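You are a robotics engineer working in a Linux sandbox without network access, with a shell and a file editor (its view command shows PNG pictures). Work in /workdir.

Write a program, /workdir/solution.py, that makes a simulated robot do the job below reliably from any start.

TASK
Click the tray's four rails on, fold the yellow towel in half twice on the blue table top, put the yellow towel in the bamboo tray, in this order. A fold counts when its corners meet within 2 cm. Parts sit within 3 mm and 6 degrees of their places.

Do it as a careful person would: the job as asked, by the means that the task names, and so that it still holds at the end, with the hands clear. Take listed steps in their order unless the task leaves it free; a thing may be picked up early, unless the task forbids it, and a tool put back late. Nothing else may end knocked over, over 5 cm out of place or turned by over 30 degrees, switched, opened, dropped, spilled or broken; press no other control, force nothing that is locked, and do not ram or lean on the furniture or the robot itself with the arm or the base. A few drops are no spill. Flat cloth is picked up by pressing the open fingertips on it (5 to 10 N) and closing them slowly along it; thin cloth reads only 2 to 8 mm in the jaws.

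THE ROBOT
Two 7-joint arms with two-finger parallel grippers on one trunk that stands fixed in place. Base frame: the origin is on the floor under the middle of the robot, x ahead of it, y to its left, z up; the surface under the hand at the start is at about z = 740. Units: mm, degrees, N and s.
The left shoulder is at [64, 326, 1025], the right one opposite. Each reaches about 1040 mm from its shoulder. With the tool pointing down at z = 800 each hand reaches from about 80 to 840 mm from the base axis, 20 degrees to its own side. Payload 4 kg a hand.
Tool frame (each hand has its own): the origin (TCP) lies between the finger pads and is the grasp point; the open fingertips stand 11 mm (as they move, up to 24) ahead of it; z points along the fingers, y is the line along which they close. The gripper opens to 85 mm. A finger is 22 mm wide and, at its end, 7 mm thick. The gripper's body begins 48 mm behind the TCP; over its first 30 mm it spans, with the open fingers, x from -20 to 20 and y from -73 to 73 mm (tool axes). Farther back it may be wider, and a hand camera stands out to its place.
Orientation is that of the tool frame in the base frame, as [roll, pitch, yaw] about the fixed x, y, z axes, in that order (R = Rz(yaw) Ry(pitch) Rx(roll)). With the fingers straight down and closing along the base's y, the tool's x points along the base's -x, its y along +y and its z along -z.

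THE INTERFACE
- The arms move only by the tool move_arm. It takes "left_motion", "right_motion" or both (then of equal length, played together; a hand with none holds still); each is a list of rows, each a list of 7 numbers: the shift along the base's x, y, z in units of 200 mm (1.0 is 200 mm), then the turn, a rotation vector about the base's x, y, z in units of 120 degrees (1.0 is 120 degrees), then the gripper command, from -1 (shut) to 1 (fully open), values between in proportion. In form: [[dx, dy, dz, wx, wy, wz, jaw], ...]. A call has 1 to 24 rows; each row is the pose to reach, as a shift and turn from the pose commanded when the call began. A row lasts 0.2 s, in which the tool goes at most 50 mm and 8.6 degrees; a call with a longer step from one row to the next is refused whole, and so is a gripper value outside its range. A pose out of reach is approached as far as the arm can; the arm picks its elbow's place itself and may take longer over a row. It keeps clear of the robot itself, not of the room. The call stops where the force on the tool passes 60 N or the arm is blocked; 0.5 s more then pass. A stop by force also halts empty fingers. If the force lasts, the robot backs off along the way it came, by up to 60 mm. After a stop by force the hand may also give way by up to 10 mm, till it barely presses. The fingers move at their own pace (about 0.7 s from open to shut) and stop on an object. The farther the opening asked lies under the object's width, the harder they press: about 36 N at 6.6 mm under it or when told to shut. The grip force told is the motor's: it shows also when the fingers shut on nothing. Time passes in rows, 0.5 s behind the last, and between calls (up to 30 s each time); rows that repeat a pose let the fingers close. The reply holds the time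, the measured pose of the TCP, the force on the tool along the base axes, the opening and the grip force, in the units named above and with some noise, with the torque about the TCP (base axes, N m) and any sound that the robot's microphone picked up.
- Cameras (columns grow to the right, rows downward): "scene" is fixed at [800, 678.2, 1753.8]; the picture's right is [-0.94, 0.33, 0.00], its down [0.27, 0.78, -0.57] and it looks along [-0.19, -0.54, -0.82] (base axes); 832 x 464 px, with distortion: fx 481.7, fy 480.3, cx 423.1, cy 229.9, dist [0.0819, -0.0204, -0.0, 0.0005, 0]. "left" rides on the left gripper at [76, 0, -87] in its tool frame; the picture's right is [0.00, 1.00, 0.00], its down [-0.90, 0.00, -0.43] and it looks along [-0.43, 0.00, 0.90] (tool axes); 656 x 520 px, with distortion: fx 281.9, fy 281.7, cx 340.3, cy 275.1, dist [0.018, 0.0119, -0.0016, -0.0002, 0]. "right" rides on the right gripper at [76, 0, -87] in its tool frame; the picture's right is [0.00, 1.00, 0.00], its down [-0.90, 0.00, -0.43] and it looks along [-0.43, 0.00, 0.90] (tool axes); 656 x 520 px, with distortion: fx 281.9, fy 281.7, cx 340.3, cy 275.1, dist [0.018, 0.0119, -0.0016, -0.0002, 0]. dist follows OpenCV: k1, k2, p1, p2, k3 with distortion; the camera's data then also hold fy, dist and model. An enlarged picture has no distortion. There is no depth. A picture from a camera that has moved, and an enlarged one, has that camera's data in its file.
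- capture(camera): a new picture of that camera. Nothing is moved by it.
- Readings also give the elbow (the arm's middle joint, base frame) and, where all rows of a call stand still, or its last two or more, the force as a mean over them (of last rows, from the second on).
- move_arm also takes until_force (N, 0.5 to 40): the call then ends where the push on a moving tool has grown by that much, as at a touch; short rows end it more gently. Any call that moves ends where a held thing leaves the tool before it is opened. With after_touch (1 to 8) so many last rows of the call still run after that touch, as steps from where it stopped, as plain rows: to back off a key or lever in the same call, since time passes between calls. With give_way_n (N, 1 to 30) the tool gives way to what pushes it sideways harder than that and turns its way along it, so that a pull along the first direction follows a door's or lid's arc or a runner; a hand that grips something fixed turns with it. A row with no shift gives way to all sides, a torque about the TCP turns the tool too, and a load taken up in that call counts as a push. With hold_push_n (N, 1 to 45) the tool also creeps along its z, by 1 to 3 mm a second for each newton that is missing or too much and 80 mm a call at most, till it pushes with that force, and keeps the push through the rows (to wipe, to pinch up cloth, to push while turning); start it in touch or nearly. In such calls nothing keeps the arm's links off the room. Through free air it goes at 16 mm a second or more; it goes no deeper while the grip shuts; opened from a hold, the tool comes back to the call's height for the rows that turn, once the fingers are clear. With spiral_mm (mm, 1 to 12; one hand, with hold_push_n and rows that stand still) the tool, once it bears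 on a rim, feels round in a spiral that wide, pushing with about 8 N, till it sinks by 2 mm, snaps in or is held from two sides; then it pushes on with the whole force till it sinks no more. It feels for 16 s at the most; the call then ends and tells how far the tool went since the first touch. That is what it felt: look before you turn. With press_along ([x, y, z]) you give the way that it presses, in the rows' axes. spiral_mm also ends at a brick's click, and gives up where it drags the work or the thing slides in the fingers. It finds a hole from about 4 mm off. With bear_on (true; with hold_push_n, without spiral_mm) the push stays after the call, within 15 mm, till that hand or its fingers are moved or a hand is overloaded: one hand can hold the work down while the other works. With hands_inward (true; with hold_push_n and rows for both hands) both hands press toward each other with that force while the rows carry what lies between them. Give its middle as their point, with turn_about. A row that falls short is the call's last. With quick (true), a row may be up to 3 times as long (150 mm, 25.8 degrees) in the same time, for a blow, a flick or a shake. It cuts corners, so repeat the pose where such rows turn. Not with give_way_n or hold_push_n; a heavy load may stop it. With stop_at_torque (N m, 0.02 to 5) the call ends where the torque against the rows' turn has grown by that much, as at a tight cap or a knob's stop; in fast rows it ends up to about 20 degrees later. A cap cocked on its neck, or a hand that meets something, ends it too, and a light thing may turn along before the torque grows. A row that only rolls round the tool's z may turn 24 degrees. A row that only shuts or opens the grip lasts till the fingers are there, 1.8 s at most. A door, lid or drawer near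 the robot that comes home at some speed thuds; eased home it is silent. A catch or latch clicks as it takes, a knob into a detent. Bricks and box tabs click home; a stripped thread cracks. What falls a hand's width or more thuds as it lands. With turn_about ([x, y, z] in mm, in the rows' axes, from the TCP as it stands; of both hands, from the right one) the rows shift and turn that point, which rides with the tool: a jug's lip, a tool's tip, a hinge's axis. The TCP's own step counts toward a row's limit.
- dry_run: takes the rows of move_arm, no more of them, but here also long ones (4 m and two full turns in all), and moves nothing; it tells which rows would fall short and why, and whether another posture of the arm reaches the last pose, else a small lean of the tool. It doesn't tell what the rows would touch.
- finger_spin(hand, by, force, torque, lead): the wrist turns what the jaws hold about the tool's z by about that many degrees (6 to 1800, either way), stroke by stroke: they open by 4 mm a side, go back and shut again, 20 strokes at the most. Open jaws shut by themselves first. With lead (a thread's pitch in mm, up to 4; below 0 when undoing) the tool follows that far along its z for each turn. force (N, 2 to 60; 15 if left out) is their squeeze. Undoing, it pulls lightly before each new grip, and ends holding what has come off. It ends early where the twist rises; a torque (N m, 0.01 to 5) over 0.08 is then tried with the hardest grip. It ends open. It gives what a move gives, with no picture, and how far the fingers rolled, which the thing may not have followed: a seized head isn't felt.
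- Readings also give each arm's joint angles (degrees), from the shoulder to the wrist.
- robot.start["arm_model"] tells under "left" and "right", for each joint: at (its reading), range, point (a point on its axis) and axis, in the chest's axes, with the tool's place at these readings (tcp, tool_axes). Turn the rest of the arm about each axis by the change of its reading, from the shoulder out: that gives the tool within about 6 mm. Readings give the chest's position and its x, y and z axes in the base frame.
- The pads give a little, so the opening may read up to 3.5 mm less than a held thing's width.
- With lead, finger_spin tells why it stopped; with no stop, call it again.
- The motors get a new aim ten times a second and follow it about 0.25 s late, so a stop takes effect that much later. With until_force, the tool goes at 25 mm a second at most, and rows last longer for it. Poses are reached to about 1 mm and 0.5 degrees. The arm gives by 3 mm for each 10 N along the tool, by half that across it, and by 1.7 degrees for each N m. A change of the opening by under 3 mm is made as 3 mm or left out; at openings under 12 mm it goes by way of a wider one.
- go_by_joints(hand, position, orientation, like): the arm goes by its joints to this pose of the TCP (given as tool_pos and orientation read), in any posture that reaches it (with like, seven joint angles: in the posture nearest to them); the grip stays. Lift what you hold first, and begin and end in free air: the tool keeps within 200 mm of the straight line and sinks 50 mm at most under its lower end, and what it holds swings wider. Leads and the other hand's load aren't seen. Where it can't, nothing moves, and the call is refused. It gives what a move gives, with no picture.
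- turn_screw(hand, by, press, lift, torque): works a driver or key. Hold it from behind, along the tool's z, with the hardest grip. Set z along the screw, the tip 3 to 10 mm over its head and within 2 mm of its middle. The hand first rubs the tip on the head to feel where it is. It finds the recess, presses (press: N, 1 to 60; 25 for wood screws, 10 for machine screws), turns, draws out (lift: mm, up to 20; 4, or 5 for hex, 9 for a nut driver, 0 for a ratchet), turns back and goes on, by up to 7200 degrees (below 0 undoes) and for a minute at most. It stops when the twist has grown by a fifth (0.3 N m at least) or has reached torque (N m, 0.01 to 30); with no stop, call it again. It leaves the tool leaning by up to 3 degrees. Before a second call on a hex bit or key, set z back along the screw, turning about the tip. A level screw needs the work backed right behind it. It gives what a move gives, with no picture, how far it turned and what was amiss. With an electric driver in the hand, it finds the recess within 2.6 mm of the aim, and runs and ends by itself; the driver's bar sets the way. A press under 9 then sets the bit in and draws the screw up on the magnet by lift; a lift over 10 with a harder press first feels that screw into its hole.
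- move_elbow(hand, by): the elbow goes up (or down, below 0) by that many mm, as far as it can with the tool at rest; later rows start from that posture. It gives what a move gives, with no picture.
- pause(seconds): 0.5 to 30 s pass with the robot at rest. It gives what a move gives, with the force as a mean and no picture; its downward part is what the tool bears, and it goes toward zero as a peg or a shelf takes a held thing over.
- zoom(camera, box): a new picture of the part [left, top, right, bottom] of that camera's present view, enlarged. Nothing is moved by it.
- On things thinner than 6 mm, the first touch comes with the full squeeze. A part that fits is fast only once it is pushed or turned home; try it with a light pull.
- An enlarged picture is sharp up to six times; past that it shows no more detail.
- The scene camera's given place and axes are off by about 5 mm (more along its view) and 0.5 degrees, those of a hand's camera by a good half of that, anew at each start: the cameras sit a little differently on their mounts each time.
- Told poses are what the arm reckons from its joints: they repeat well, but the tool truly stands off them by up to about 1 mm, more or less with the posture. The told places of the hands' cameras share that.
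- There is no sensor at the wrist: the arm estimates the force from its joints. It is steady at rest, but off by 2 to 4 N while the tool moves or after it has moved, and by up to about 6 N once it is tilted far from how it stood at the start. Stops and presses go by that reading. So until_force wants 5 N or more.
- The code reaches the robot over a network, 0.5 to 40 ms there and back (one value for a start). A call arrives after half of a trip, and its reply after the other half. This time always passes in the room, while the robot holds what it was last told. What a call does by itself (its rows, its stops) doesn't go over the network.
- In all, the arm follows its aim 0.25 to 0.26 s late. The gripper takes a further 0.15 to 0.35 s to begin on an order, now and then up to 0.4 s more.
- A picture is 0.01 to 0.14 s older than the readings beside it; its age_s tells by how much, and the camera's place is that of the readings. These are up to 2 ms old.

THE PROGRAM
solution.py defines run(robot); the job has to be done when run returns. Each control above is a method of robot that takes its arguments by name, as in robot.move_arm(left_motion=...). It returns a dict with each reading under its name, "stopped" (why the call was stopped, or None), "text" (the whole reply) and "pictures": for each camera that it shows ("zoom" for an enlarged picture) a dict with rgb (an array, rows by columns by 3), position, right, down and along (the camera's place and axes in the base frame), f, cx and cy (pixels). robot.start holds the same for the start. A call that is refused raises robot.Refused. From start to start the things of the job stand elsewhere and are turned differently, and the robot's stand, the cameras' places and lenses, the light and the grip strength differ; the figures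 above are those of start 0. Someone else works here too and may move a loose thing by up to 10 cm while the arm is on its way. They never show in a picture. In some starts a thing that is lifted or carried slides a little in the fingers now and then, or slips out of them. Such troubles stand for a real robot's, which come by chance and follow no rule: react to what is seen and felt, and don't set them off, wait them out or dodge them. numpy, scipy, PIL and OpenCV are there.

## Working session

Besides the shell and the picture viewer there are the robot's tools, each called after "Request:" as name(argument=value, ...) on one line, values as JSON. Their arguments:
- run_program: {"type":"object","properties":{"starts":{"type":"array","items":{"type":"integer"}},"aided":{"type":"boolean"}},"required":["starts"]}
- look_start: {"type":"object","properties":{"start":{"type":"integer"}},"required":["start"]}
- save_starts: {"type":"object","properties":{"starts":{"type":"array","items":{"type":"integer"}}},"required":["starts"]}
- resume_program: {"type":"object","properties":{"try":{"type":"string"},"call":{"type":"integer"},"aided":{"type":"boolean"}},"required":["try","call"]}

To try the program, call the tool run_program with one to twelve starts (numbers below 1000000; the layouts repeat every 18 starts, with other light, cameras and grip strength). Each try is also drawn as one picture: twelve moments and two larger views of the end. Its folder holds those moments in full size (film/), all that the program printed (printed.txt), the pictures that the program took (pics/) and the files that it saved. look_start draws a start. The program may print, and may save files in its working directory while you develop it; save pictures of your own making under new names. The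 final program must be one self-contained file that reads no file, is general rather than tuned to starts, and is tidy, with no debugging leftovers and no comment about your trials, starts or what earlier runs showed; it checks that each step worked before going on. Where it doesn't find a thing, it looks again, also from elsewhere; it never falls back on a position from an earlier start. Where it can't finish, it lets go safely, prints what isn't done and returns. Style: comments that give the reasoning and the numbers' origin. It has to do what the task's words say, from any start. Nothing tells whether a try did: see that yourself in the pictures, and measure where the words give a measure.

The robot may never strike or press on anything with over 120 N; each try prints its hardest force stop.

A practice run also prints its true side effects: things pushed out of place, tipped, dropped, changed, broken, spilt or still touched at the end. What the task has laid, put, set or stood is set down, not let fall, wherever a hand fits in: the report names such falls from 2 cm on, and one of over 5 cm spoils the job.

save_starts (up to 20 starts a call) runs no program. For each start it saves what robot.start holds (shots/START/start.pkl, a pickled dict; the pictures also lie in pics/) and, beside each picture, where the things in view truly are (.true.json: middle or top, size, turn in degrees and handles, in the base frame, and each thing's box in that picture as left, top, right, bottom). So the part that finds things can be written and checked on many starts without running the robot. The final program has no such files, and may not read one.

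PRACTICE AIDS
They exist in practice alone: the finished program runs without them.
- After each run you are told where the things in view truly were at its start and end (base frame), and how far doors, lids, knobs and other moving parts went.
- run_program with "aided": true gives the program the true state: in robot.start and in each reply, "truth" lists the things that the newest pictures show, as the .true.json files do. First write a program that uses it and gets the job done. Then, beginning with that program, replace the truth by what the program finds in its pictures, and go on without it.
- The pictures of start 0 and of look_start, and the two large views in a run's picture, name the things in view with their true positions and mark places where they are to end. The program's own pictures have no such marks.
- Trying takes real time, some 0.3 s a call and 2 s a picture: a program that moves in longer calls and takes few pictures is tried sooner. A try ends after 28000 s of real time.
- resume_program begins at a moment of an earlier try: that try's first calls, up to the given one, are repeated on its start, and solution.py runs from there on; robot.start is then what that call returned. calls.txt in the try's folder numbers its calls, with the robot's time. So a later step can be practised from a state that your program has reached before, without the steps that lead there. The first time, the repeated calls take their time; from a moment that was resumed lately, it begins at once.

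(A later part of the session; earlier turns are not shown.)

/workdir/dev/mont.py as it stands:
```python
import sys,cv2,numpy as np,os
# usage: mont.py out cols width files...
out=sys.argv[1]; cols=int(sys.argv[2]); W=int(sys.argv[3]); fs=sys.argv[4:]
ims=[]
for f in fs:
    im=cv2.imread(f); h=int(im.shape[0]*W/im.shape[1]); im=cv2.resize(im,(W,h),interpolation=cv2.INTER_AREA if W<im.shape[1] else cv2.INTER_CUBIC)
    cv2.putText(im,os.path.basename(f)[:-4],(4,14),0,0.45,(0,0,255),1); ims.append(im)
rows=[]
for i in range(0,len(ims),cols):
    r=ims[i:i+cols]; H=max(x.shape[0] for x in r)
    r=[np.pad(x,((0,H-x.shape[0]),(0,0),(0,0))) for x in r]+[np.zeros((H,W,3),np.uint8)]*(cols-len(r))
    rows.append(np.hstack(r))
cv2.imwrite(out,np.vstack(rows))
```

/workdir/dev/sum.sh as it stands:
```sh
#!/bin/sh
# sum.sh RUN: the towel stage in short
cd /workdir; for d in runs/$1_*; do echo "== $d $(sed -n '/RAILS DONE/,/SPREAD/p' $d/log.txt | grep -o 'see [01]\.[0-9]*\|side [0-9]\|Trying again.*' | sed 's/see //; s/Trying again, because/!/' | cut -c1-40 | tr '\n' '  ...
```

View /workdir/pics/m.png

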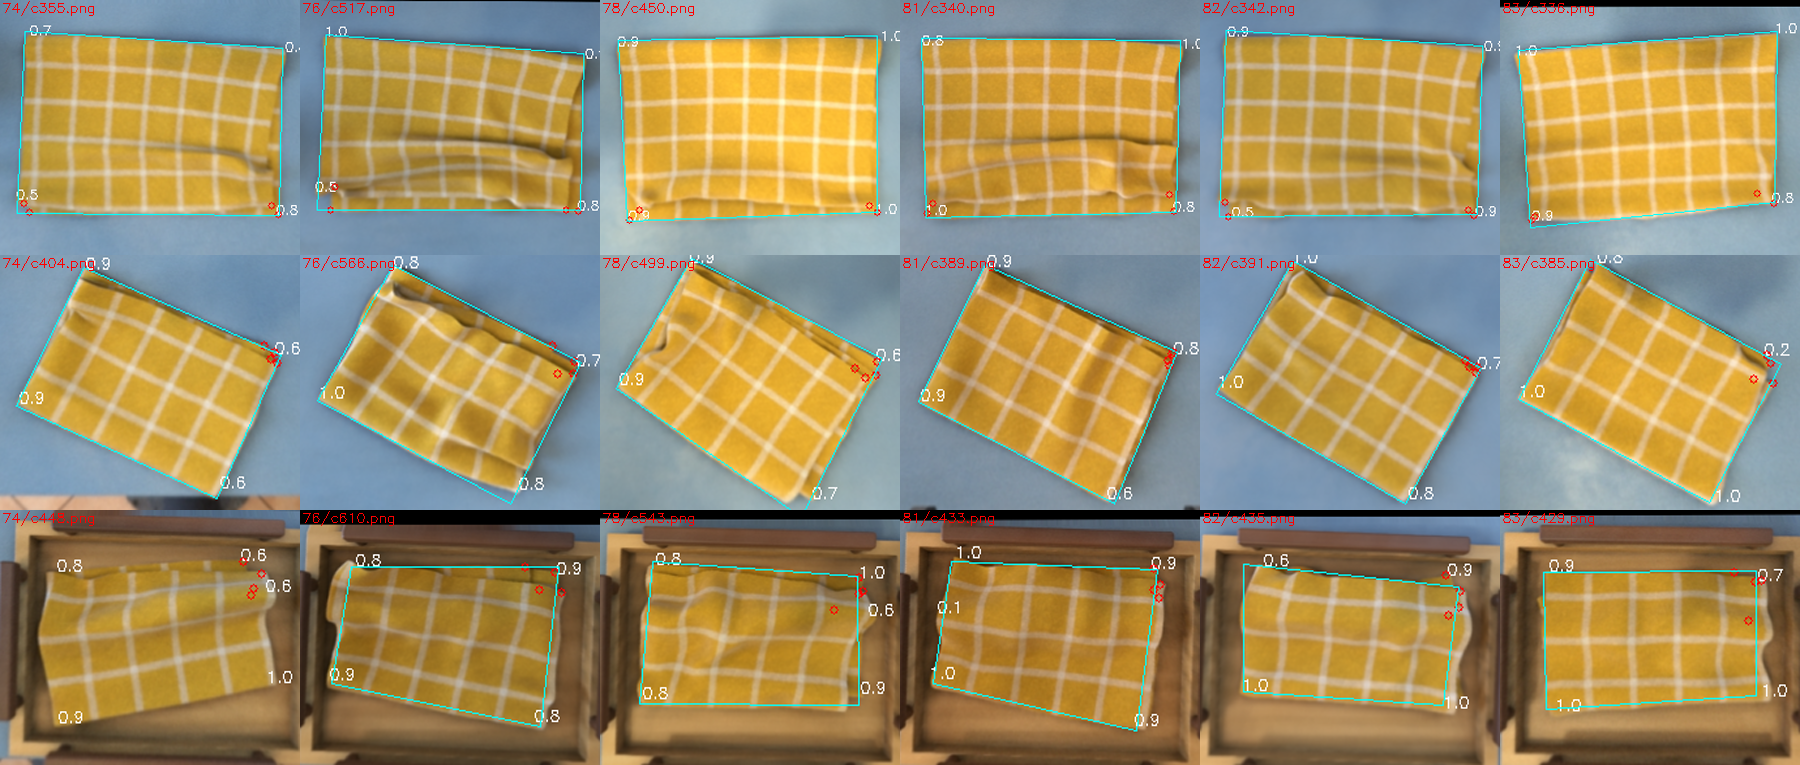

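```bash
cd /workdir; for s in 74 78 81 82; do echo "== $s"; sed -n '/FOLD1/,$p' runs/063_start$s/log.txt | grep -v "reset\|drag_tray\|^$" | sed 's/^\[[0-9]* [0-9]*s\] *//; s/carried/c/' | awk 'NR==4||NR==6||NR==7||NR==8||NR==9||NR==11||NR>14' | grep -v "^see\|STOWED" | cut -c1-150 | awk 'NR<=13||NR>=19'; done
```

```text
== 74
c [[447,-24,2],[451,-34,1],[440,283,1],[450,289,3]] (11 317 12 313 307 323) w 3.10 85.0 tips [[606,17,63],[400,-399,256]] top 92
scooped [[432,-23,18],[442,-28,25],[440,282,1],[450,288,3]] (13 311 12 312 306 317) w 3.10 2.40 tips [[606,18,63],[468,2,8]] top 92
c [[611,-113,336],[619,-104,348],[614,-110,40],[612,-105,35]] (17 308 7 301 296 313) w 3.10 2.40 tips [[687,57,307],[626,-73,318]] top 353
c [[577,-96,310],[586,-87,321],[570,-81,7],[566,-80,3]] (17 314 6 308 303 319) w 3.10 2.40 tips [[651,75,280],[589,-57,289]] top 323
c [[464,-40,287],[474,-30,296],[504,-53,2],[497,-49,1]] (17 296 8 288 288 297) w 3.10 2.40 tips [[534,130,252],[472,-3,262]] top 296
c [[392,-6,151],[402,4,160],[503,-52,3],[496,-48,2]] (17 195 8 186 191 191) w 3.10 2.40 tips [[462,163,116],[401,31,126]] top 160
c [[479,-54,41],[498,-39,43],[503,-52,3],[496,-49,2]] (24 42 8 43 45 42) w 3.10 2.40 tips [[542,144,21],[477,-10,24]] top 51
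TRIAL (128 0.90) crease (161.5 112.5) corners ([585.5 154.5] [502.7 -51.5])
down [[479,-54,41],[499,-39,43],[503,-52,3],[496,-49,2]] (25 42 8 43 45 42) w 3.10 2.40 tips [[542,144,21],[477,-10,24]] top 51
open [[493,-44,36],[504,-25,45],[505,-50,3],[498,-46,2]] (24 49 8 34 36 48) w 50.0 24.5 tips [[567,145,16],[472,-15,33]] top 45
off [[494,-52,2],[512,-38,6],[505,-50,2],[498,-46,1]] (23 14 8 7 11 17) w 50.0 24.5 tips [[565,135,98],[509,-25,83]] top 33
FOLD2 [230.2 161.6 236.1 164.4] [ 8.1  3.8 10.8 10.8] 10.7
c [[468,-43,135],[483,-29,122],[471,-38,116],[467,-34,114]] (24 16 6 23 20 19) w 6.60 6.60 tips [[535,150,146],[465,-13,146]] top 179
c [[551,-371,17],[565,-353,14],[539,-365,9],[533,-360,9]] (23 29 8 23 16 33) w 6.60 6.60 tips [[538,-167,19],[533,-345,19]] top 52
open [[546,-361,10],[561,-340,9],[532,-352,9],[526,-348,9]] (26 31 7 24 17 36) w 80.5 80.1 tips [[502,-166,2],[496,-345,8]] top 50
== 78
c [[436,-29,3],[428,-37,2],[416,278,4],[429,268,3]] (11 315 16 297 308 305) w 11.2 84.8 tips [[603,13,63],[400,-401,256]] top 85
scooped [[427,-27,22],[420,-30,21],[416,277,4],[429,267,3]] (8 307 16 295 305 298) w 11.2 2.90 tips [[603,13,62],[447,-6,7]] top 84
c [[615,-107,338],[614,-113,340],[611,-133,41],[583,-103,40]] (6 300 41 300 298 302) w 11.2 2.30 tips [[691,67,307],[622,-83,318]] top 350
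c [[582,-89,310],[582,-96,312],[560,-109,7],[565,-92,4]] (7 306 18 306 304 308) w 11.2 2.30 tips [[655,84,279],[586,-66,288]] top 318
c [[466,-33,286],[466,-39,287],[490,-86,1],[483,-59,1]] (6 291 28 287 291 287) w 11.2 2.30 tips [[537,138,253],[468,-11,262]] top 290
c [[394,2,148],[394,-5,150],[495,-87,1],[486,-63,1]] (7 198 26 185 199 184) w 11.2 2.30 tips [[466,171,115],[397,23,125]] top 153
c [[482,-74,28],[482,-80,27],[500,-88,1],[490,-64,1]] (6 33 26 30 35 32) w 11.2 2.30 tips [[556,100,11],[472,-47,13]] top 32
TRIAL (128 0.90) crease (167.5 176.5) corners ([600.1 108.3] [496.2 -86.9])
down [[482,-74,28],[482,-80,27],[500,-88,1],[490,-64,1]] (6 33 26 30 35 32) w 11.2 2.30 tips [[556,100,11],[472,-47,13]] top 32
open [[479,-70,32],[480,-79,27],[498,-89,1],[489,-65,1]] (10 33 26 33 41 31) w 39.6 24.5 tips [[575,92,8],[465,-43,24]] top 35
off [[480,-76,5],[482,-87,3],[497,-89,1],[489,-65,1]] (11 15 25 15 22 23) w 39.6 24.5 tips [[575,91,90],[503,-63,74]] top 32
FOLD2 [230.4 158.3 240.1 186.3] [ 7.   4.7 22.3 22.3] 7.66
c [[458,-70,152],[456,-74,145],[463,-76,128],[465,-52,142]] (8 18 28 22 25 24) w 6.50 6.50 tips [[548,112,145],[465,-50,146]] top 181
c [[539,-367,25],[540,-372,17],[553,-371,9],[538,-348,14]] (9 15 28 22 22 24) w 6.50 5.90 tips [[542,-168,19],[537,-347,19]] top 55
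open [[533,-365,14],[544,-369,10],[559,-366,9],[525,-338,18]] (12 15 45 28 26 37) w 80.8 80.5 tips [[505,-166,2],[501,-346,3]] top 42
== 81
c [[458,-26,4],[444,-34,3],[428,279,11],[440,273,7]] (16 314 14 300 307 307) w 6.90 85.2 tips [[600,19,63],[399,-400,256]] top 87
scooped [[435,-20,23],[435,-28,24],[428,279,12],[441,273,7]] (8 307 15 293 299 302) w 6.90 2.40 tips [[600,20,63],[461,2,7]] top 87
c [[616,-104,339],[618,-105,347],[631,-121,42],[618,-108,44]] (8 306 18 295 298 303) w 6.90 2.40 tips [[687,58,307],[626,-74,317]] top 353
c [[581,-87,312],[584,-87,321],[561,-82,11],[554,-72,14]] (9 311 13 300 302 309) w 6.90 2.40 tips [[652,75,280],[588,-58,289]] top 323
c [[468,-30,288],[472,-30,296],[501,-61,1],[486,-54,6]] (9 298 17 284 291 291) w 6.90 2.40 tips [[533,131,251],[472,-2,262]] top 296
c [[396,3,151],[400,4,160],[498,-57,1],[484,-54,1]] (10 196 14 183 191 189) w 6.90 2.40 tips [[462,163,115],[400,30,125]] top 160
c [[482,-51,28],[489,-52,32],[498,-57,1],[484,-54,1]] (8 33 14 27 32 31) w 6.90 2.40 tips [[543,136,12],[473,-17,13]] top 35
TRIAL (128 0.90) crease (161.5 160.5) corners ([585.5 144.4] [498.2 -56.8])
down [[482,-51,28],[489,-52,32],[498,-57,1],[484,-54,1]] (8 33 14 27 32 31) w 6.90 2.40 tips [[543,136,12],[473,-17,13]] top 34
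open [[485,-48,31],[490,-50,33],[498,-58,1],[483,-55,1]] (6 34 15 31 34 33) w 40.5 24.0 tips [[560,130,7],[467,-15,23]] top 38
off [[488,-53,7],[495,-57,7],[497,-59,1],[483,-55,1]] (8 7 15 8 12 14) w 40.5 24.0 tips [[560,127,90],[505,-31,74]] top 22
FOLD2 [224.8 159.3 235.7 173. ] [ 4.2  2.3 10.1 10.1] 2.19
c [[454,-47,148],[468,-48,122],[454,-45,118],[453,-46,133]] (30 15 15 15 30 19) w 6.90 8.10 tips [[530,141,146],[461,-22,145]] top 178
c [[538,-371,23],[566,-360,12],[540,-369,9],[547,-362,13]] (32 28 11 16 14 19) w 7.20 8.10 tips [[539,-174,22],[535,-346,19]] top 52
open [[543,-370,13],[565,-360,10],[534,-368,9],[543,-362,10]] (24 32 11 9 10 22) w 80.7 80.4 tips [[503,-171,4],[500,-345,2]] top 37
== 82
c [[436,-25,3],[435,-33,3],[418,282,1],[438,285,3]] (8 315 20 310 308 318) w 4.40 84.8 tips [[589,20,63],[401,-398,256]] top 87
scooped [[419,-24,20],[426,-26,24],[418,280,1],[438,284,4]] (8 307 21 309 305 311) w 4.40 2.30 tips [[589,20,62],[452,3,8]] top 86
c [[613,-109,337],[620,-104,345],[641,-113,40],[628,-97,36]] (12 306 21 302 298 309) w 3.90 2.30 tips [[687,57,307],[626,-71,317]] top 353
c [[580,-93,313],[588,-87,320],[571,-81,8],[565,-65,6]] (12 313 17 309 305 316) w 3.90 2.30 tips [[651,73,279],[590,-56,289]] top 324
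c [[465,-36,289],[474,-30,295],[493,-62,1],[495,-51,1]] (12 296 11 290 291 295) w 3.90 2.30 tips [[532,129,251],[472,-1,262]] top 296
c [[394,-2,153],[402,4,159],[495,-63,2],[497,-53,1]] (12 194 10 191 192 193) w 3.90 2.30 tips [[462,162,115],[401,32,126]] top 160
c [[478,-64,29],[491,-55,32],[496,-64,2],[497,-54,1]] (16 32 10 35 32 32) w 4.40 2.30 tips [[558,121,9],[471,-23,13]] top 33
TRIAL (128 0.90) crease (167.5 113.5) corners ([603.6 134.7] [496.1 -64.7])
down [[478,-64,29],[491,-55,32],[496,-64,2],[497,-54,1]] (16 32 10 35 32 32) w 4.40 2.30 tips [[558,121,9],[471,-23,13]] top 33
open [[509,-40,3],[524,-29,8],[517,-41,3],[517,-33,1]] (19 15 8 11 8 11) w 49.9 24.4 tips [[591,132,5],[461,-31,19]] top 26
off [[511,-40,3],[524,-29,7],[517,-41,3],[517,-33,1]] (17 14 8 9 6 10) w 49.9 24.4 tips [[583,116,86],[504,-39,72]] top 25
FOLD2 [230.6 161.4 233.1 162.8] [4.8 6.3 6.3 5.4] 5.45
c [[486,-32,135],[501,-24,123],[489,-33,117],[485,-21,112]] (21 16 14 26 18 20) w 7.30 7.30 tips [[571,156,145],[485,-3,146]] top 184
c [[554,-376,16],[569,-359,13],[544,-375,9],[533,-359,9]] (23 30 19 28 12 36) w 7.30 7.30 tips [[542,-172,19],[537,-350,22]] top 59
open [[547,-375,13],[562,-357,11],[529,-372,9],[520,-358,11]] (24 36 17 32 19 42) w 80.1 80.9 tips [[505,-170,2],[499,-348,2]] top 40
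```

```bash
cd /workdir; for s in 74 76 78 81 82 83; do echo "== $s"; sed -n '/RAILS DONE/,$p' runs/063_start$s/log.txt | grep -m1 -B1 -A3 "SPREAD" | sed 's/^\[[0-9]* [0-9]*s\] *//' | cut -c1-160; done; dev/sum.sh 063 | grep "^==" | sed 's/! a pose was out of reach//g' | cut -c1-250; F=""; for s in 76 78 81 83; do n=$(grep -m1 "SPREAD" runs/063_start$s/log.txt | sed 's/^\[\([0-9]*\).*/\1/'); F="$F runs/063_start$s/c$n.png"; done;  for s in 76 78 81 83; do F="$F $(ls runs/063_start$s/pics/*zoom.png | sed -n 3p)"; done; python3 dev/mont.py pics/m.png 4 400 $F
```

```text
== 74
see 1.02 [[387,273,741],[391,-177,741],[708,-174,741],[702,280,743]] (450 317 454 315 550 553) 0.98 746
SPREAD [456.2 312.  455.7 314.8] [4.  4.  4.4 4.4] 6.22
pinched [[393,235,2],[395,-171,1],[710,-167,1],[705,239,3]] (406 315 406 312 512 514) w 2.40 2.40 tips [[688,239,1],[410,235,1]] top 18
corners ([704.7 281.1] [389.1 273.1])
carried [[385,-32,442],[405,-21,17],[370,290,22],[384,279,444]] (426 313 422 311 529 522) w 2.40 2.40 tips [[384,263,442],[385,-13,442]] top 459
== 76
see 1.01 [[388,292,741],[393,-161,741],[705,-159,741],[687,279,741]] (453 312 438 299 551 529) 1.00 748
SPREAD [455.6 312.  454.1 313.6] [14.9 14.9  3.8  3.9] 2.48
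pinched [[392,254,1],[396,-154,1],[708,-153,2],[690,239,1]] (408 312 392 298 515 491) w 10.8 2.40 tips [[684,243,2],[412,253,1]] top 19
corners ([700.6 283.7] [390.5 291.3])
carried [[384,-28,441],[396,1,18],[353,306,38],[384,273,442]] (424 309 407 301 524 504) w 3.60 2.40 tips [[385,262,443],[385,-8,443]] top 460
== 78
see 1.01 [[390,284,741],[397,-159,741],[711,-165,741],[706,287,741]] (443 314 452 316 552 543) 0.99 748
SPREAD [455.9 312.6 443.2 317.3] [6.7 5.  4.  6.7] 11.2
pinched [[394,248,1],[402,-162,1],[715,-157,1],[702,248,1]] (410 313 405 308 517 508) w 4.90 6.50 tips [[690,246,1],[412,245,1]] top 19
corners ([705.7 287.4] [391.1 283.1])
carried [[384,-33,441],[402,-26,16],[381,284,18],[378,266,430]] (425 311 412 299 529 507) w 3.20 2.30 tips [[384,263,442],[385,-12,442]] top 457
== 81
see 0.99 [[388,294,741],[406,-147,741],[718,-136,748],[705,298,741]] (441 312 434 317 542 536) 0.98 762
SPREAD [453.3 310.1 441.8 313.5] [11.9  3.1  3.9 11.9] 15.4
reset left
pinched [[390,258,1],[408,-148,1],[720,-144,1],[702,260,3]] (406 312 404 312 520 503) w 8.40 6.30 tips [[690,256,2],[411,255,1]] top 18
corners ([705.5 297.6] [389.2 292.9])
== 82
see 1.00 [[393,282,741],[391,-172,741],[704,-177,744],[703,276,741]] (454 313 453 310 554 546) 0.98 747
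SPREAD [449.  309.3 452.1 317.2] [2.6 5.4 4.4 4.4] 9.36
pinched [[394,246,3],[390,-165,1],[703,-172,3],[703,235,2]] (411 313 407 309 520 508) w 2.30 6.80 tips [[687,235,1],[415,242,2]] top 18
corners ([704.1 275.7] [395.3 280.1])
carried [[384,-29,442],[389,-18,16],[371,293,19],[385,275,443]] (426 312 425 304 532 518) w 2.30 2.30 tips [[385,259,442],[385,-9,442]] top 458
== 83
see 0.99 [[408,274,741],[387,-173,741],[695,-174,742],[692,279,741]] (447 308 453 284 532 545) 0.96 755
SPREAD [449.8 310.9 445.4 312.7] [ 2.7 11.5 11.5  6. ] 2.58
pinched [[410,236,4],[382,-160,1],[689,-168,2],[692,238,2]] (397 307 406 282 491 504) w 3.20 5.10 tips [[676,238,1],[412,235,2]] top 24
corners ([693.1 279.9] [390.1 272.7])
carried [[385,-11,444],[402,-53,42],[379,252,20],[384,270,443]] (405 307 423 281 499 515) w 2.70 2.70 tips [[385,257,442],[385,-6,442]] top 465
== runs/063_start72 0.23 0.42                       
== runs/063_start73 0.22 0.46                       
== runs/063_start74 0.22 0.48 0.89 0.91 side 2 0.75 1.02 
== runs/063_start75 0.23 0.52  0.71                      
== runs/063_start76 0.22 0.41 0.95 0.95 side 1 0.74 0.99 1.00 side 0 0.71 0.86 1.00 1.00 side 2 0.74 1.01 1.00 side 3 0.75 1.01 1.01 
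== runs/063_start77 0.25 0.53 0.71                      
== runs/063_start78 0.22 0.46 0.88 0.90 side 3 0.68 0.94 0.94 side 1 0.71 0.95 0.95 side 3 0.75 0.98 1.01 
== runs/063_start79 0.23 0.45 0.79 0.86 side 2 0.75 0.93 0.94 side 3 0.76 1.00                
== runs/063_start80 0.23 0.51 0.67                      
== runs/063_start81 0.23 0.55 0.89 0.90 side 3 0.81 0.99 0.99 
== runs/063_start82 0.24 0.53 0.92 0.96 side 3 0.75 1.00 
== runs/063_start83 0.23 0.60  0.97 0.99 
```

View /workdir/pics/m.png

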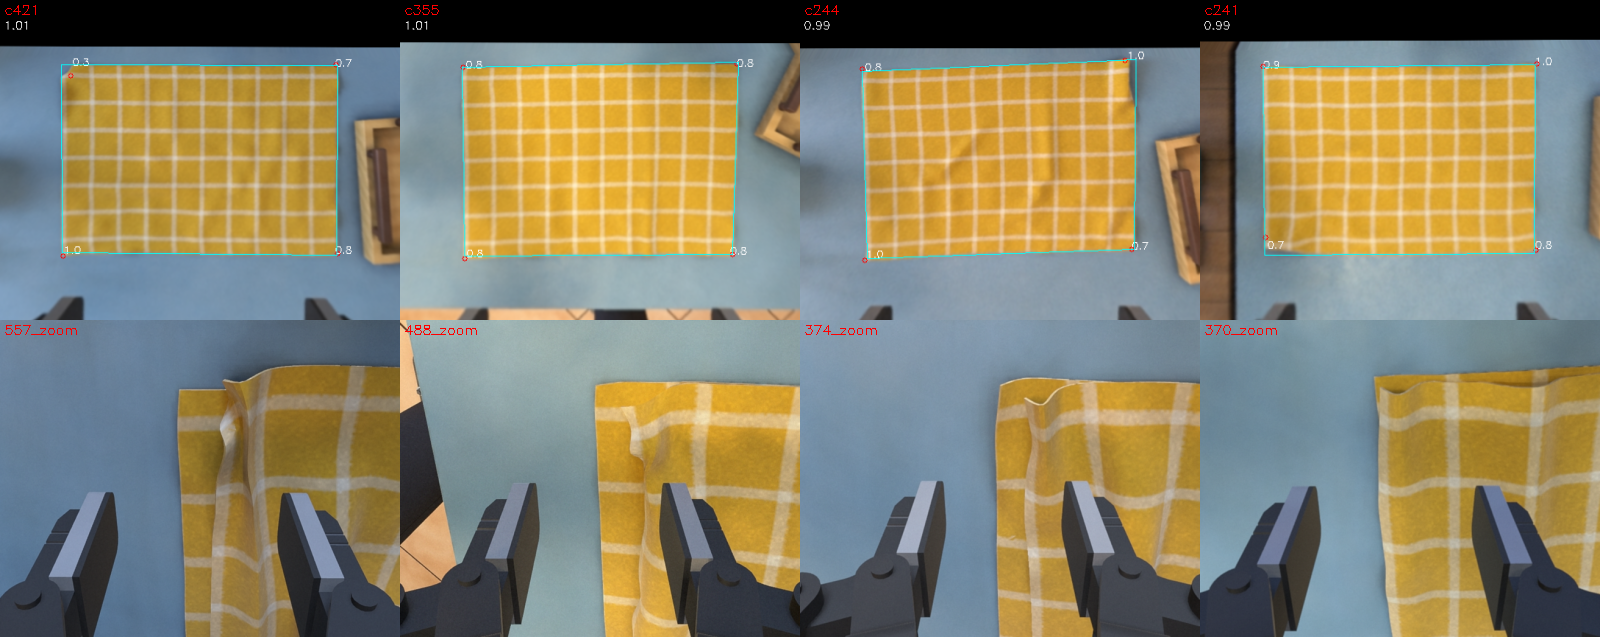

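```bash
cd /workdir; ls; wc -l dev/*.py; cat dev/lib.py
```

```text
dev
pics
runs
shots
solution.py
start0
    18 dev/an1.py
    10 dev/an2.py
    11 dev/crop.py
    36 dev/cx.py
     2 dev/d24.py
    67 dev/dbg.py
    15 dev/ds.py
    48 dev/e1.py
    25 dev/e2.py
    91 dev/e3.py
    40 dev/e4.py
     4 dev/ed.py
   110 dev/ex.py
    10 dev/ld.py
   398 dev/lib.py
    10 dev/m1.py
     5 dev/m2.py
    14 dev/m3.py
    13 dev/mont.py
    13 dev/off.py
    29 dev/offl.py
     8 dev/ortho.py
   154 dev/rails.py
   365 dev/railwork.py
    10 dev/rows.py
     8 dev/t1.py
     9 dev/t10.py
    11 dev/t11.py
     9 dev/t2.py
    26 dev/t3.py
    10 dev/t4.py
     7 dev/t5.py
    18 dev/t6.py
     5 dev/t7.py
    12 dev/t8.py
     8 dev/t9.py
    16 dev/t_inhand.py
     3 dev/t_inhand2.py
    19 dev/t_rails.py
    28 dev/t_roll.py
    12 dev/t_roll2.py
   103 dev/towel.py
   403 dev/towelwork.py
    91 dev/tray.py
     2 dev/var.py
     9 dev/x1.py
    18 dev/x2.py
    18 dev/x3.py
    25 dev/x4.py
    46 dev/x5.py
    20 dev/x6.py
    26 dev/x7.py
    19 dev/x8.py
     6 dev/x9.py
    11 dev/xq.py
  2504 total
from collections import namedtuple

import cv2
import numpy as np
from scipy import ndimage
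from scipy.optimize import least_squares
from scipy.spatial.transform import Rotation

HANDS = ("left", "right")
OTHER = {"left": "right", "right": "left"}
SIDE = {"left": 1.0, "right": -1.0}
SHOULDER = {"left": np.array([64.0, 326.0, 1025.0]), "right": np.array([64.0, -326.0, 1025.0])}
UPPER_ARM, FOREARM, WRIST = 421.0, 314.0, 310.0     # from the arm model; WRIST ends at the TCP
REACH = 712.0                               # shoulder to wrist: 735 with a straight elbow, less a margin
TIP = 24.0                                  # nearly shut fingertips stand this far ahead of the TCP
CAMERA = np.array([76.0, 0.0, -87.0])       # a hand camera's place in the tool frame
GAZE = np.array([-0.125, 0.0, 0.992])       # halfway between the picture's top and the fingertips
TABLE_Z = 740.0
TABLE_HALF = np.array([314.0, 487.0])       # of the blue top, along x and y
UP, DOWN = np.array([0.0, 0.0, 1.0]), [0.0, 0.0, -1.0]


class Mishap(Exception):
    """A step went wrong in a way that a new look and another try may mend."""


class Stuck(Exception):
    """A step can't be done; the text says why."""


def unit(v):
    v = np.asarray(v, float)
    return v / max(np.linalg.norm(v), 1e-9)


def way(deg):
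    return np.array([np.cos(np.radians(deg)), np.sin(np.radians(deg))])


def angle(v):
    return float(np.degrees(np.arctan2(v[1], v[0])))


def wrap(deg, period=360.0):
    return (deg + period / 2) % period - period / 2


def across(v):
    return np.array([-v[1], v[0]])


def at(xy, z):
    return np.array([xy[0], xy[1], z], float)


def dist(a, b):
    return float(np.linalg.norm(np.asarray(a, float) - np.asarray(b, float)))


def ramp(value, low, high):
    return np.clip((value - low) / (high - low), 0, 1)


def grid(centre, heading, half, z, cell):
    """Points of a level rectangle; rows run along heading, columns to its left."""
    u = np.arange(-half[0], half[0] + cell / 2, cell)[:, None, None]
    v = np.arange(-half[1], half[1] + cell / 2, cell)[None, :, None]
    return at(centre, z) + u * at(way(heading), 0) + v * at(across(way(heading)), 0)


def disc(radius):
    return cv2.getStructuringElement(cv2.MORPH_ELLIPSE, (2 * int(round(radius)) + 1,) * 2)


def largest_patch(mask):
    labels, count = ndimage.label(mask)
    return labels == 1 + np.bincount(labels.ravel())[1:].argmax() if count else mask


# ---------------------------------------------------------------- poses

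def pose(point, heading, lean=(0.0, 0.0), opening=85.0):
    """A hand's state as [x, y, z, heading, lean x, lean y, opening].

    heading is the compass direction of the tool's x (the camera's side) with the fingers
    down; it is never wrapped, so that paths keep off the wrist's stop at about +-180.
    lean then tips the fingers toward that level direction by its length in degrees."""
    return np.array([*point, heading, *lean, opening], float)


def swing(lean):
    return Rotation.from_rotvec([lean[1], -lean[0], 0.0], degrees=True).as_matrix()


def axes(q):
    c, s = way(q[3])
    return swing(q[4:6]) @ np.array([[c, s, 0.0], [s, -c, 0.0], [0.0, 0.0, -1.0]])


def changed(q, point=None, heading=None, lean=None, opening=None, shift=(0, 0, 0)):
    return pose((q[:3] if point is None else np.asarray(point, float)) + shift,
                q[3] if heading is None else heading, q[4:6] if lean is None else lean,
                q[6] if opening is None else opening)


def tip_of(q):
    return q[:3] + TIP * axes(q)[:, 2]


def tip_pose(tip, heading, lean=(0.0, 0.0), opening=85.0):
    """The pose that has the shut fingertips at that point."""
    q = pose(tip, heading, lean, opening)
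    q[:3] -= TIP * axes(q)[:, 2]
    return q


def finger_pose(q, toward):
    """Shift a pose so that one open finger's tip stands where the shut tips would, and the other
    finger beside it in that level direction. The tips draw back by 13 mm as the jaws open fully."""
    _, y, z = axes(q).T
    return changed(q, shift=np.sign(y[:2] @ toward) * y * q[6] / 2 + 13 * (q[6] / 85) ** 2 * z)


def in_reach(hand, q):
    """Whether the arm, elbow up, gets there without straightening or bending the wrist to its stop (117)."""
    z = axes(q)[:, 2]
    line = q[:3] - WRIST * z - SHOULDER[hand]
    span = np.linalg.norm(line)
    if not 300 < span <= REACH:
        return False
    line /= span
    at_wrist = np.arccos((span ** 2 + FOREARM ** 2 - UPPER_ARM ** 2) / (2 * span * FOREARM))
    forearm = line * np.cos(at_wrist) - unit(UP - line[2] * line) * np.sin(at_wrist)
    return forearm @ z > np.cos(np.radians(107))


def outward(hand, point):
    return angle(np.asarray(point[:2]) - SHOULDER[hand][:2])


def heading_near(hand, point, heading, period=360.0):
    """The same heading, counted from the middle of the wrist's range (camera outward)."""
    middle = outward(hand, point)
    return middle + wrap(heading - middle, period)


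def reaching(hand, tip, heading, lean=(0.0, 0.0), opening=85.0):
    """Fingertips at tip, leaning away from the shoulder by as little as the reach demands."""
    for extra in range(0, 90, 2):
        q = tip_pose(tip, heading, lean + extra * way(outward(hand, tip)), opening)
        if in_reach(hand, q):
            return q
    return tip_pose(tip, heading, lean, opening)


def viewing(hand, point, heading, distance):
    """The pose that has point in the middle of what the hand's camera sees past the open fingers."""
    for lean in range(0, 60, 2):
        q = pose(point, heading, lean * way(outward(hand, point)))
        q[:3] -= axes(q) @ (CAMERA + distance * GAZE)
        if in_reach(hand, q):
            break
    return q


def aside(hand):
    """Where an idle hand waits, clear of the other arm and of its camera's view."""
    return pose((400.0, 400.0 * SIDE[hand], 1020.0), 0.0)


# ---------------------------------------------------------------- pictures

class View:
    """A hand camera's picture, freed of distortion, with its colours measured against the blue top.

    red is log(R/G) and yellow is log(G/B), each less the top's own value, so that neither shade nor
    colour cast matters. Measured (red, yellow): top (0, 0), rail (0.45, 0.3), tray (0.4, 0.52),
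    towel (0.45, 0.9 and more), the towel's stripes (0.25, 0.3)."""

    def __init__(self, picture, mount, opening, tint=None):
        self.K = np.array([[picture["f"], 0, picture["cx"]],
                           [0, picture.get("fy", picture["f"]), picture["cy"]], [0, 0, 1.0]])
        self.told = (np.array(picture["position"], float),
                     np.array([picture["right"], picture["down"], picture["along"]], float))
        self.correct(mount)
        rows, cols = picture["rgb"].shape[:2]
        u, v = cv2.initUndistortRectifyMap(self.K, np.array(picture.get("dist", np.zeros(5)), float),
                                           None, self.K, (cols, rows), cv2.CV_32FC1)
        rgb = cv2.remap(picture["rgb"].astype(np.float32), u, v, cv2.INTER_LINEAR, None, cv2.BORDER_REPLICATE)
        self.log = np.log(cv2.GaussianBlur(rgb, (0, 0), 0.6) + 12.0)
        # The fingertips begin 0.10 to 0.16 below the optical axis, the knuckles 0.33 below it.
        side, low = np.abs(u - self.K[0, 2]) / self.K[0, 0], (v - self.K[1, 2]) / self.K[1, 1]
        gap, tips = opening / 255.0, 0.08 + 0.06 * opening / 85.0
        fingers = (low > tips) & (side > gap - 0.04) & (side < gap + 0.16 + 1.2 * (low - tips))
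        self.seen = (u > 1) & (u < cols - 2) & (v > 1) & (v < rows - 2) & ~fingers & (low < 0.30)
        chroma = self.log[..., :2] - self.log[..., 1:]
        if tint is None:        # the top is the one large bluish thing in a first, wide view
            tint = chroma[self.seen][np.argsort(chroma[self.seen].sum(1))[self.seen.sum() // 8]]
        like_top = self.seen & (np.abs(chroma - tint).max(2) < 0.1)
        self.tint = np.median(chroma[like_top], axis=0) if like_top.sum() > 5000 else tint
        self.red, self.yellow = np.moveaxis(chroma - self.tint, 2, 0)
        self.blue = self.seen & (np.abs(self.red) < 0.14) & (np.abs(self.yellow) < 0.2)
        self.dyed = self.seen & (self.yellow - self.red > 0.4) & (self.yellow > 0.7)

    def correct(self, mount):
        """mount: how far the camera truly sits off its told place (mm) and axes (degrees)."""
        place, R = self.told
        self.place = place + mount[:3] @ R
        self.R = Rotation.from_rotvec(mount[3:], degrees=True).as_matrix() @ R

    def pixels(self, points):
        c = (np.asarray(points, float) - self.place) @ self.R.T @ self.K.T
        return np.clip(c[..., :2] / np.maximum(c[..., 2:], 1e-3), -5000, 5000)

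    def on_level(self, pixels, z):
        rays = np.column_stack([pixels, np.ones(len(pixels))]) @ np.linalg.inv(self.K).T @ self.R
        return self.place + rays * ((z - self.place[2]) / rays[:, 2])[:, None]

    def sample(self, points, image):
        """The image's values at a 2-d array of points; 0 outside the picture."""
        uv = self.pixels(points).astype(np.float32)
        return cv2.remap(image.astype(np.float32), uv[..., 0], uv[..., 1], cv2.INTER_LINEAR)

    def shows(self, points):
        return self.sample(points, self.seen) > 0.99

    def region(self, outline):
        """The pixels within a convex outline of points in space."""
        mask = np.zeros(self.seen.shape, np.uint8)
        ahead = outline[(outline - self.place) @ self.R[2] > 30]
        if len(ahead):
            cv2.fillConvexPoly(mask, cv2.convexHull(np.round(self.pixels(ahead)).astype(np.int32)), 1)
        return mask > 0

    def edges(self, points, normals, span):
        """For each point of an expected outline: how far out (mm) the colour changes most."""
        steps = np.linspace(-span, span, 41)
        line = points[:, None] + steps[None, :, None] * normals[:, None]
        profile = ndimage.gaussian_filter1d(self.sample(line, self.log), 1.0, axis=1)
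        slope = np.linalg.norm(np.gradient(profile, steps, axis=1), axis=2)
        k = np.clip(slope.argmax(1), 1, len(steps) - 2)
        a, b, c = (slope[np.arange(len(k)), k + i] for i in (-1, 0, 1))
        between = np.clip(0.5 * (a - c) / np.minimum(a - 2 * b + c, -1e-6), -1, 1)
        return steps[k] + between * (steps[1] - steps[0])


# ---------------------------------------------------------------- the robot at its table

class Bench:
    """The arms and their cameras, with what is known of the table and the tray."""

    def __init__(self, robot):
        self.robot = robot
        self.q = {h: pose((0, 0, 0), -180.0 * SIDE[h]) for h in HANDS}
        self.mount = {h: np.zeros(6) for h in HANDS}
        self.tint = {h: None for h in HANDS}
        self.table = None           # middle of the blue top
        self.overview = []
        self.tray = None            # x, y and the heading of its length
        self.tray_home = None       # where the tray is to go back to, once it has been pulled away
        self.filled = set()         # sides of the tray that have their rail
        self.clicks = 0
        self.towel = None           # where to look for the towel first
        self.take(robot.start)

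    def take(self, reply):
        """Rows are relative, so each call starts from the pose that was last measured."""
        self.reply = reply
        self.clicks += "snap" in str(reply.get("heard"))
        for h in HANDS:
            R = Rotation.from_euler("xyz", reply[h + "_orientation"], degrees=True).as_matrix()
            lean = unit(R[:2, 2]) * np.degrees(np.arccos(np.clip(-R[2, 2], -1, 1)))
            heading = angle((swing(lean).T @ R)[:2, 0])
            old = self.q[h]
            self.q[h] = pose(reply[h + "_tool_pos"], old[3] + wrap(heading - old[3]), lean, old[6])

    def width(self, hand):
        return self.reply[hand + "_grip_width"]

    def rows(self, hand, states):
        start = self.q[hand]
        return [[*((q[:3] - start[:3]) / 200.0),
                 *(Rotation.from_matrix(axes(q) @ axes(start).T).as_rotvec(degrees=True) / 120.0),
                 float(np.clip(q[6] / 42.5 - 1, -1, 1))] for q in states]

    def move(self, step=42.0, turn=7.5, rest=0, **goals):
        """Go through one pose or a list of poses for each hand named, in rows of at most step mm and
        turn degrees; other keywords go to move_arm. Tells whether a touch that was asked for ended it."""
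        paths = {h: np.atleast_2d(goals.pop(h)) for h in HANDS if h in goals}
        states = {h: [] for h in paths}
        last = {h: self.q[h] for h in paths}
        for k in range(len(next(iter(paths.values())))):
            gaps = [paths[h][k] - last[h] for h in paths]
            n = int(np.ceil(max(max(np.linalg.norm(g[:3]) / step, np.linalg.norm(g[3:6]) / turn, 1)
                                for g in gaps)))
            for h, gap in zip(paths, gaps):
                states[h] += [last[h] + gap * (i + 1) / n for i in range(n)]
                last[h] = paths[h][k]
        for h in paths:
            states[h] += [last[h]] * rest
        total = len(states[h])
        size = int(np.ceil(total / np.ceil(total / 20)))
        for i in range(0, total, size):
            part = {h: states[h][i:i + size] for h in paths}
            try:
                reply = self.robot.move_arm(**{h + "_motion": self.rows(h, part[h]) for h in paths}, **goals)
            except self.robot.Refused as refusal:
                raise Mishap(f"a move was refused: {refusal}")
            for h in paths:
                self.q[h] = part[h][-1].copy()
            self.take(reply)
            if reply["stopped"] and "as much as was asked" in reply["stopped"]:
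                return True
            if reply["stopped"] and "spiral_mm" not in goals:
                raise Mishap(reply["stopped"].split(";")[0])
            if "out of reach" in reply["text"]:
                raise Mishap("a pose was out of reach")
        return False

    def can_do(self, stations):
        """Whether the arms would get through these poses, one for each hand named at each station."""
        try:
            reply = self.robot.dry_run(**{h + "_motion": self.rows(h, [s[h] for s in stations]) for h in stations[0]})
        except self.robot.Refused:
            return False
        return reply["text"].startswith("every row is in reach")

    def reset_posture(self, hand, q):
        """Go to q with the shoulder bent forward and the elbow up: all joints are mid-range there."""
        side, bearing = SIDE[hand], outward(hand, q)
        like = [-side * bearing, 25, 0, 85, 0, 70, -side * (q[3] - bearing)]
        try:
            reply = self.robot.go_by_joints(
                hand=hand, position=q[:3].tolist(), like=[float(a) for a in like],
                orientation=Rotation.from_matrix(axes(q)).as_euler("xyz", degrees=True).tolist())
        except self.robot.Refused:      # the posture stays as it is, which mostly does as well
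            self.move(**{hand: changed(q, opening=self.q[hand][6])})
            return
        self.q[hand] = changed(q, opening=self.q[hand][6])
        self.take(reply)

    def go_empty(self, drift=60, **goals):
        """Move empty hands high over the table. Near the shoulder the arm's first and third joints
        drift apart, until the elbow sinks or a joint meets its stop: that is set right here."""
        def in_turn():      # who goes toward its own side goes first
            for hand in sorted(goals, key=lambda h: SIDE[h] * (self.q[h][1] - goals[h][1])):
                self.go_empty(drift, **{hand: goals[hand]})

        if len(goals) == 2 and self.q["left"][1] - self.q["right"][1] < 160:
            return in_turn()
        for hand in goals:
            joints = self.reply[hand + "_joint angles"]
            if abs(joints[2]) > drift or joints[3] < 0:
                self.lift(hand, 950)
                self.reset_posture(hand, pose((520.0, 300.0 * SIDE[hand], 1000.0), 0.0))
        # Arms that move together make way for each other with their elbows, but may meet on the way.
        if len(goals) == 2 and not self.can_do([goals]):
            return in_turn()
        self.move(**goals)

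    def grip(self, hand, opening):
        self.move(**{hand: changed(self.q[hand], opening=opening)})

    def lift(self, hand, z):
        """Straight up to z at least, leaning only if the reach demands it."""
        q = self.q[hand]
        if q[2] < z:
            self.move(**{hand: reaching(hand, tip_of(q) + (z - q[2]) * UP, q[3], q[4:6], q[6])})

    def look(self, hand):
        picture = self.robot.capture(camera=hand)["pictures"][hand]
        view = View(picture, self.mount[hand], self.width(hand), self.tint[hand])
        self.tint[hand] = view.tint
        return view

    def look_at(self, hand, xy, distance, heading=0.0):
        """A picture of that place on the table, with the other hand out of the way."""
        self.go_empty(**{OTHER[hand]: aside(OTHER[hand]), hand: viewing(hand, at(xy, TABLE_Z), heading, distance)})
        return self.look(hand)

    def look_over(self):
        """Two pictures, the left hand's and the right hand's, that together show all within reach."""
        self.go_empty(**{h: viewing(h, at(self.table + [-70, 240 * SIDE[h]], TABLE_Z), 0, 530) for h in HANDS})
        self.overview = [self.look(hand) for hand in HANDS]
        return self.overview

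    def inside(self, xy):
        """How far xy lies within the edges of the blue top."""
        return (TABLE_HALF - np.abs(np.asarray(xy)[..., :2] - self.table)).min(-1)


def find_table(views):
    """The middle of the top's rectangle that takes in the most blue and the least else."""
    cell = 4.0
    level = grid((620.0, 0.0), 0, (700, 900), TABLE_Z, cell)
    votes = sum(v.sample(level, 2.0 * largest_patch(v.blue) - v.seen) for v in views)
    score = ndimage.uniform_filter(votes, 2 * (TABLE_HALF // cell) + 1, mode="constant")
    return level[np.unravel_index(score.argmax(), score.shape)][:2]
```

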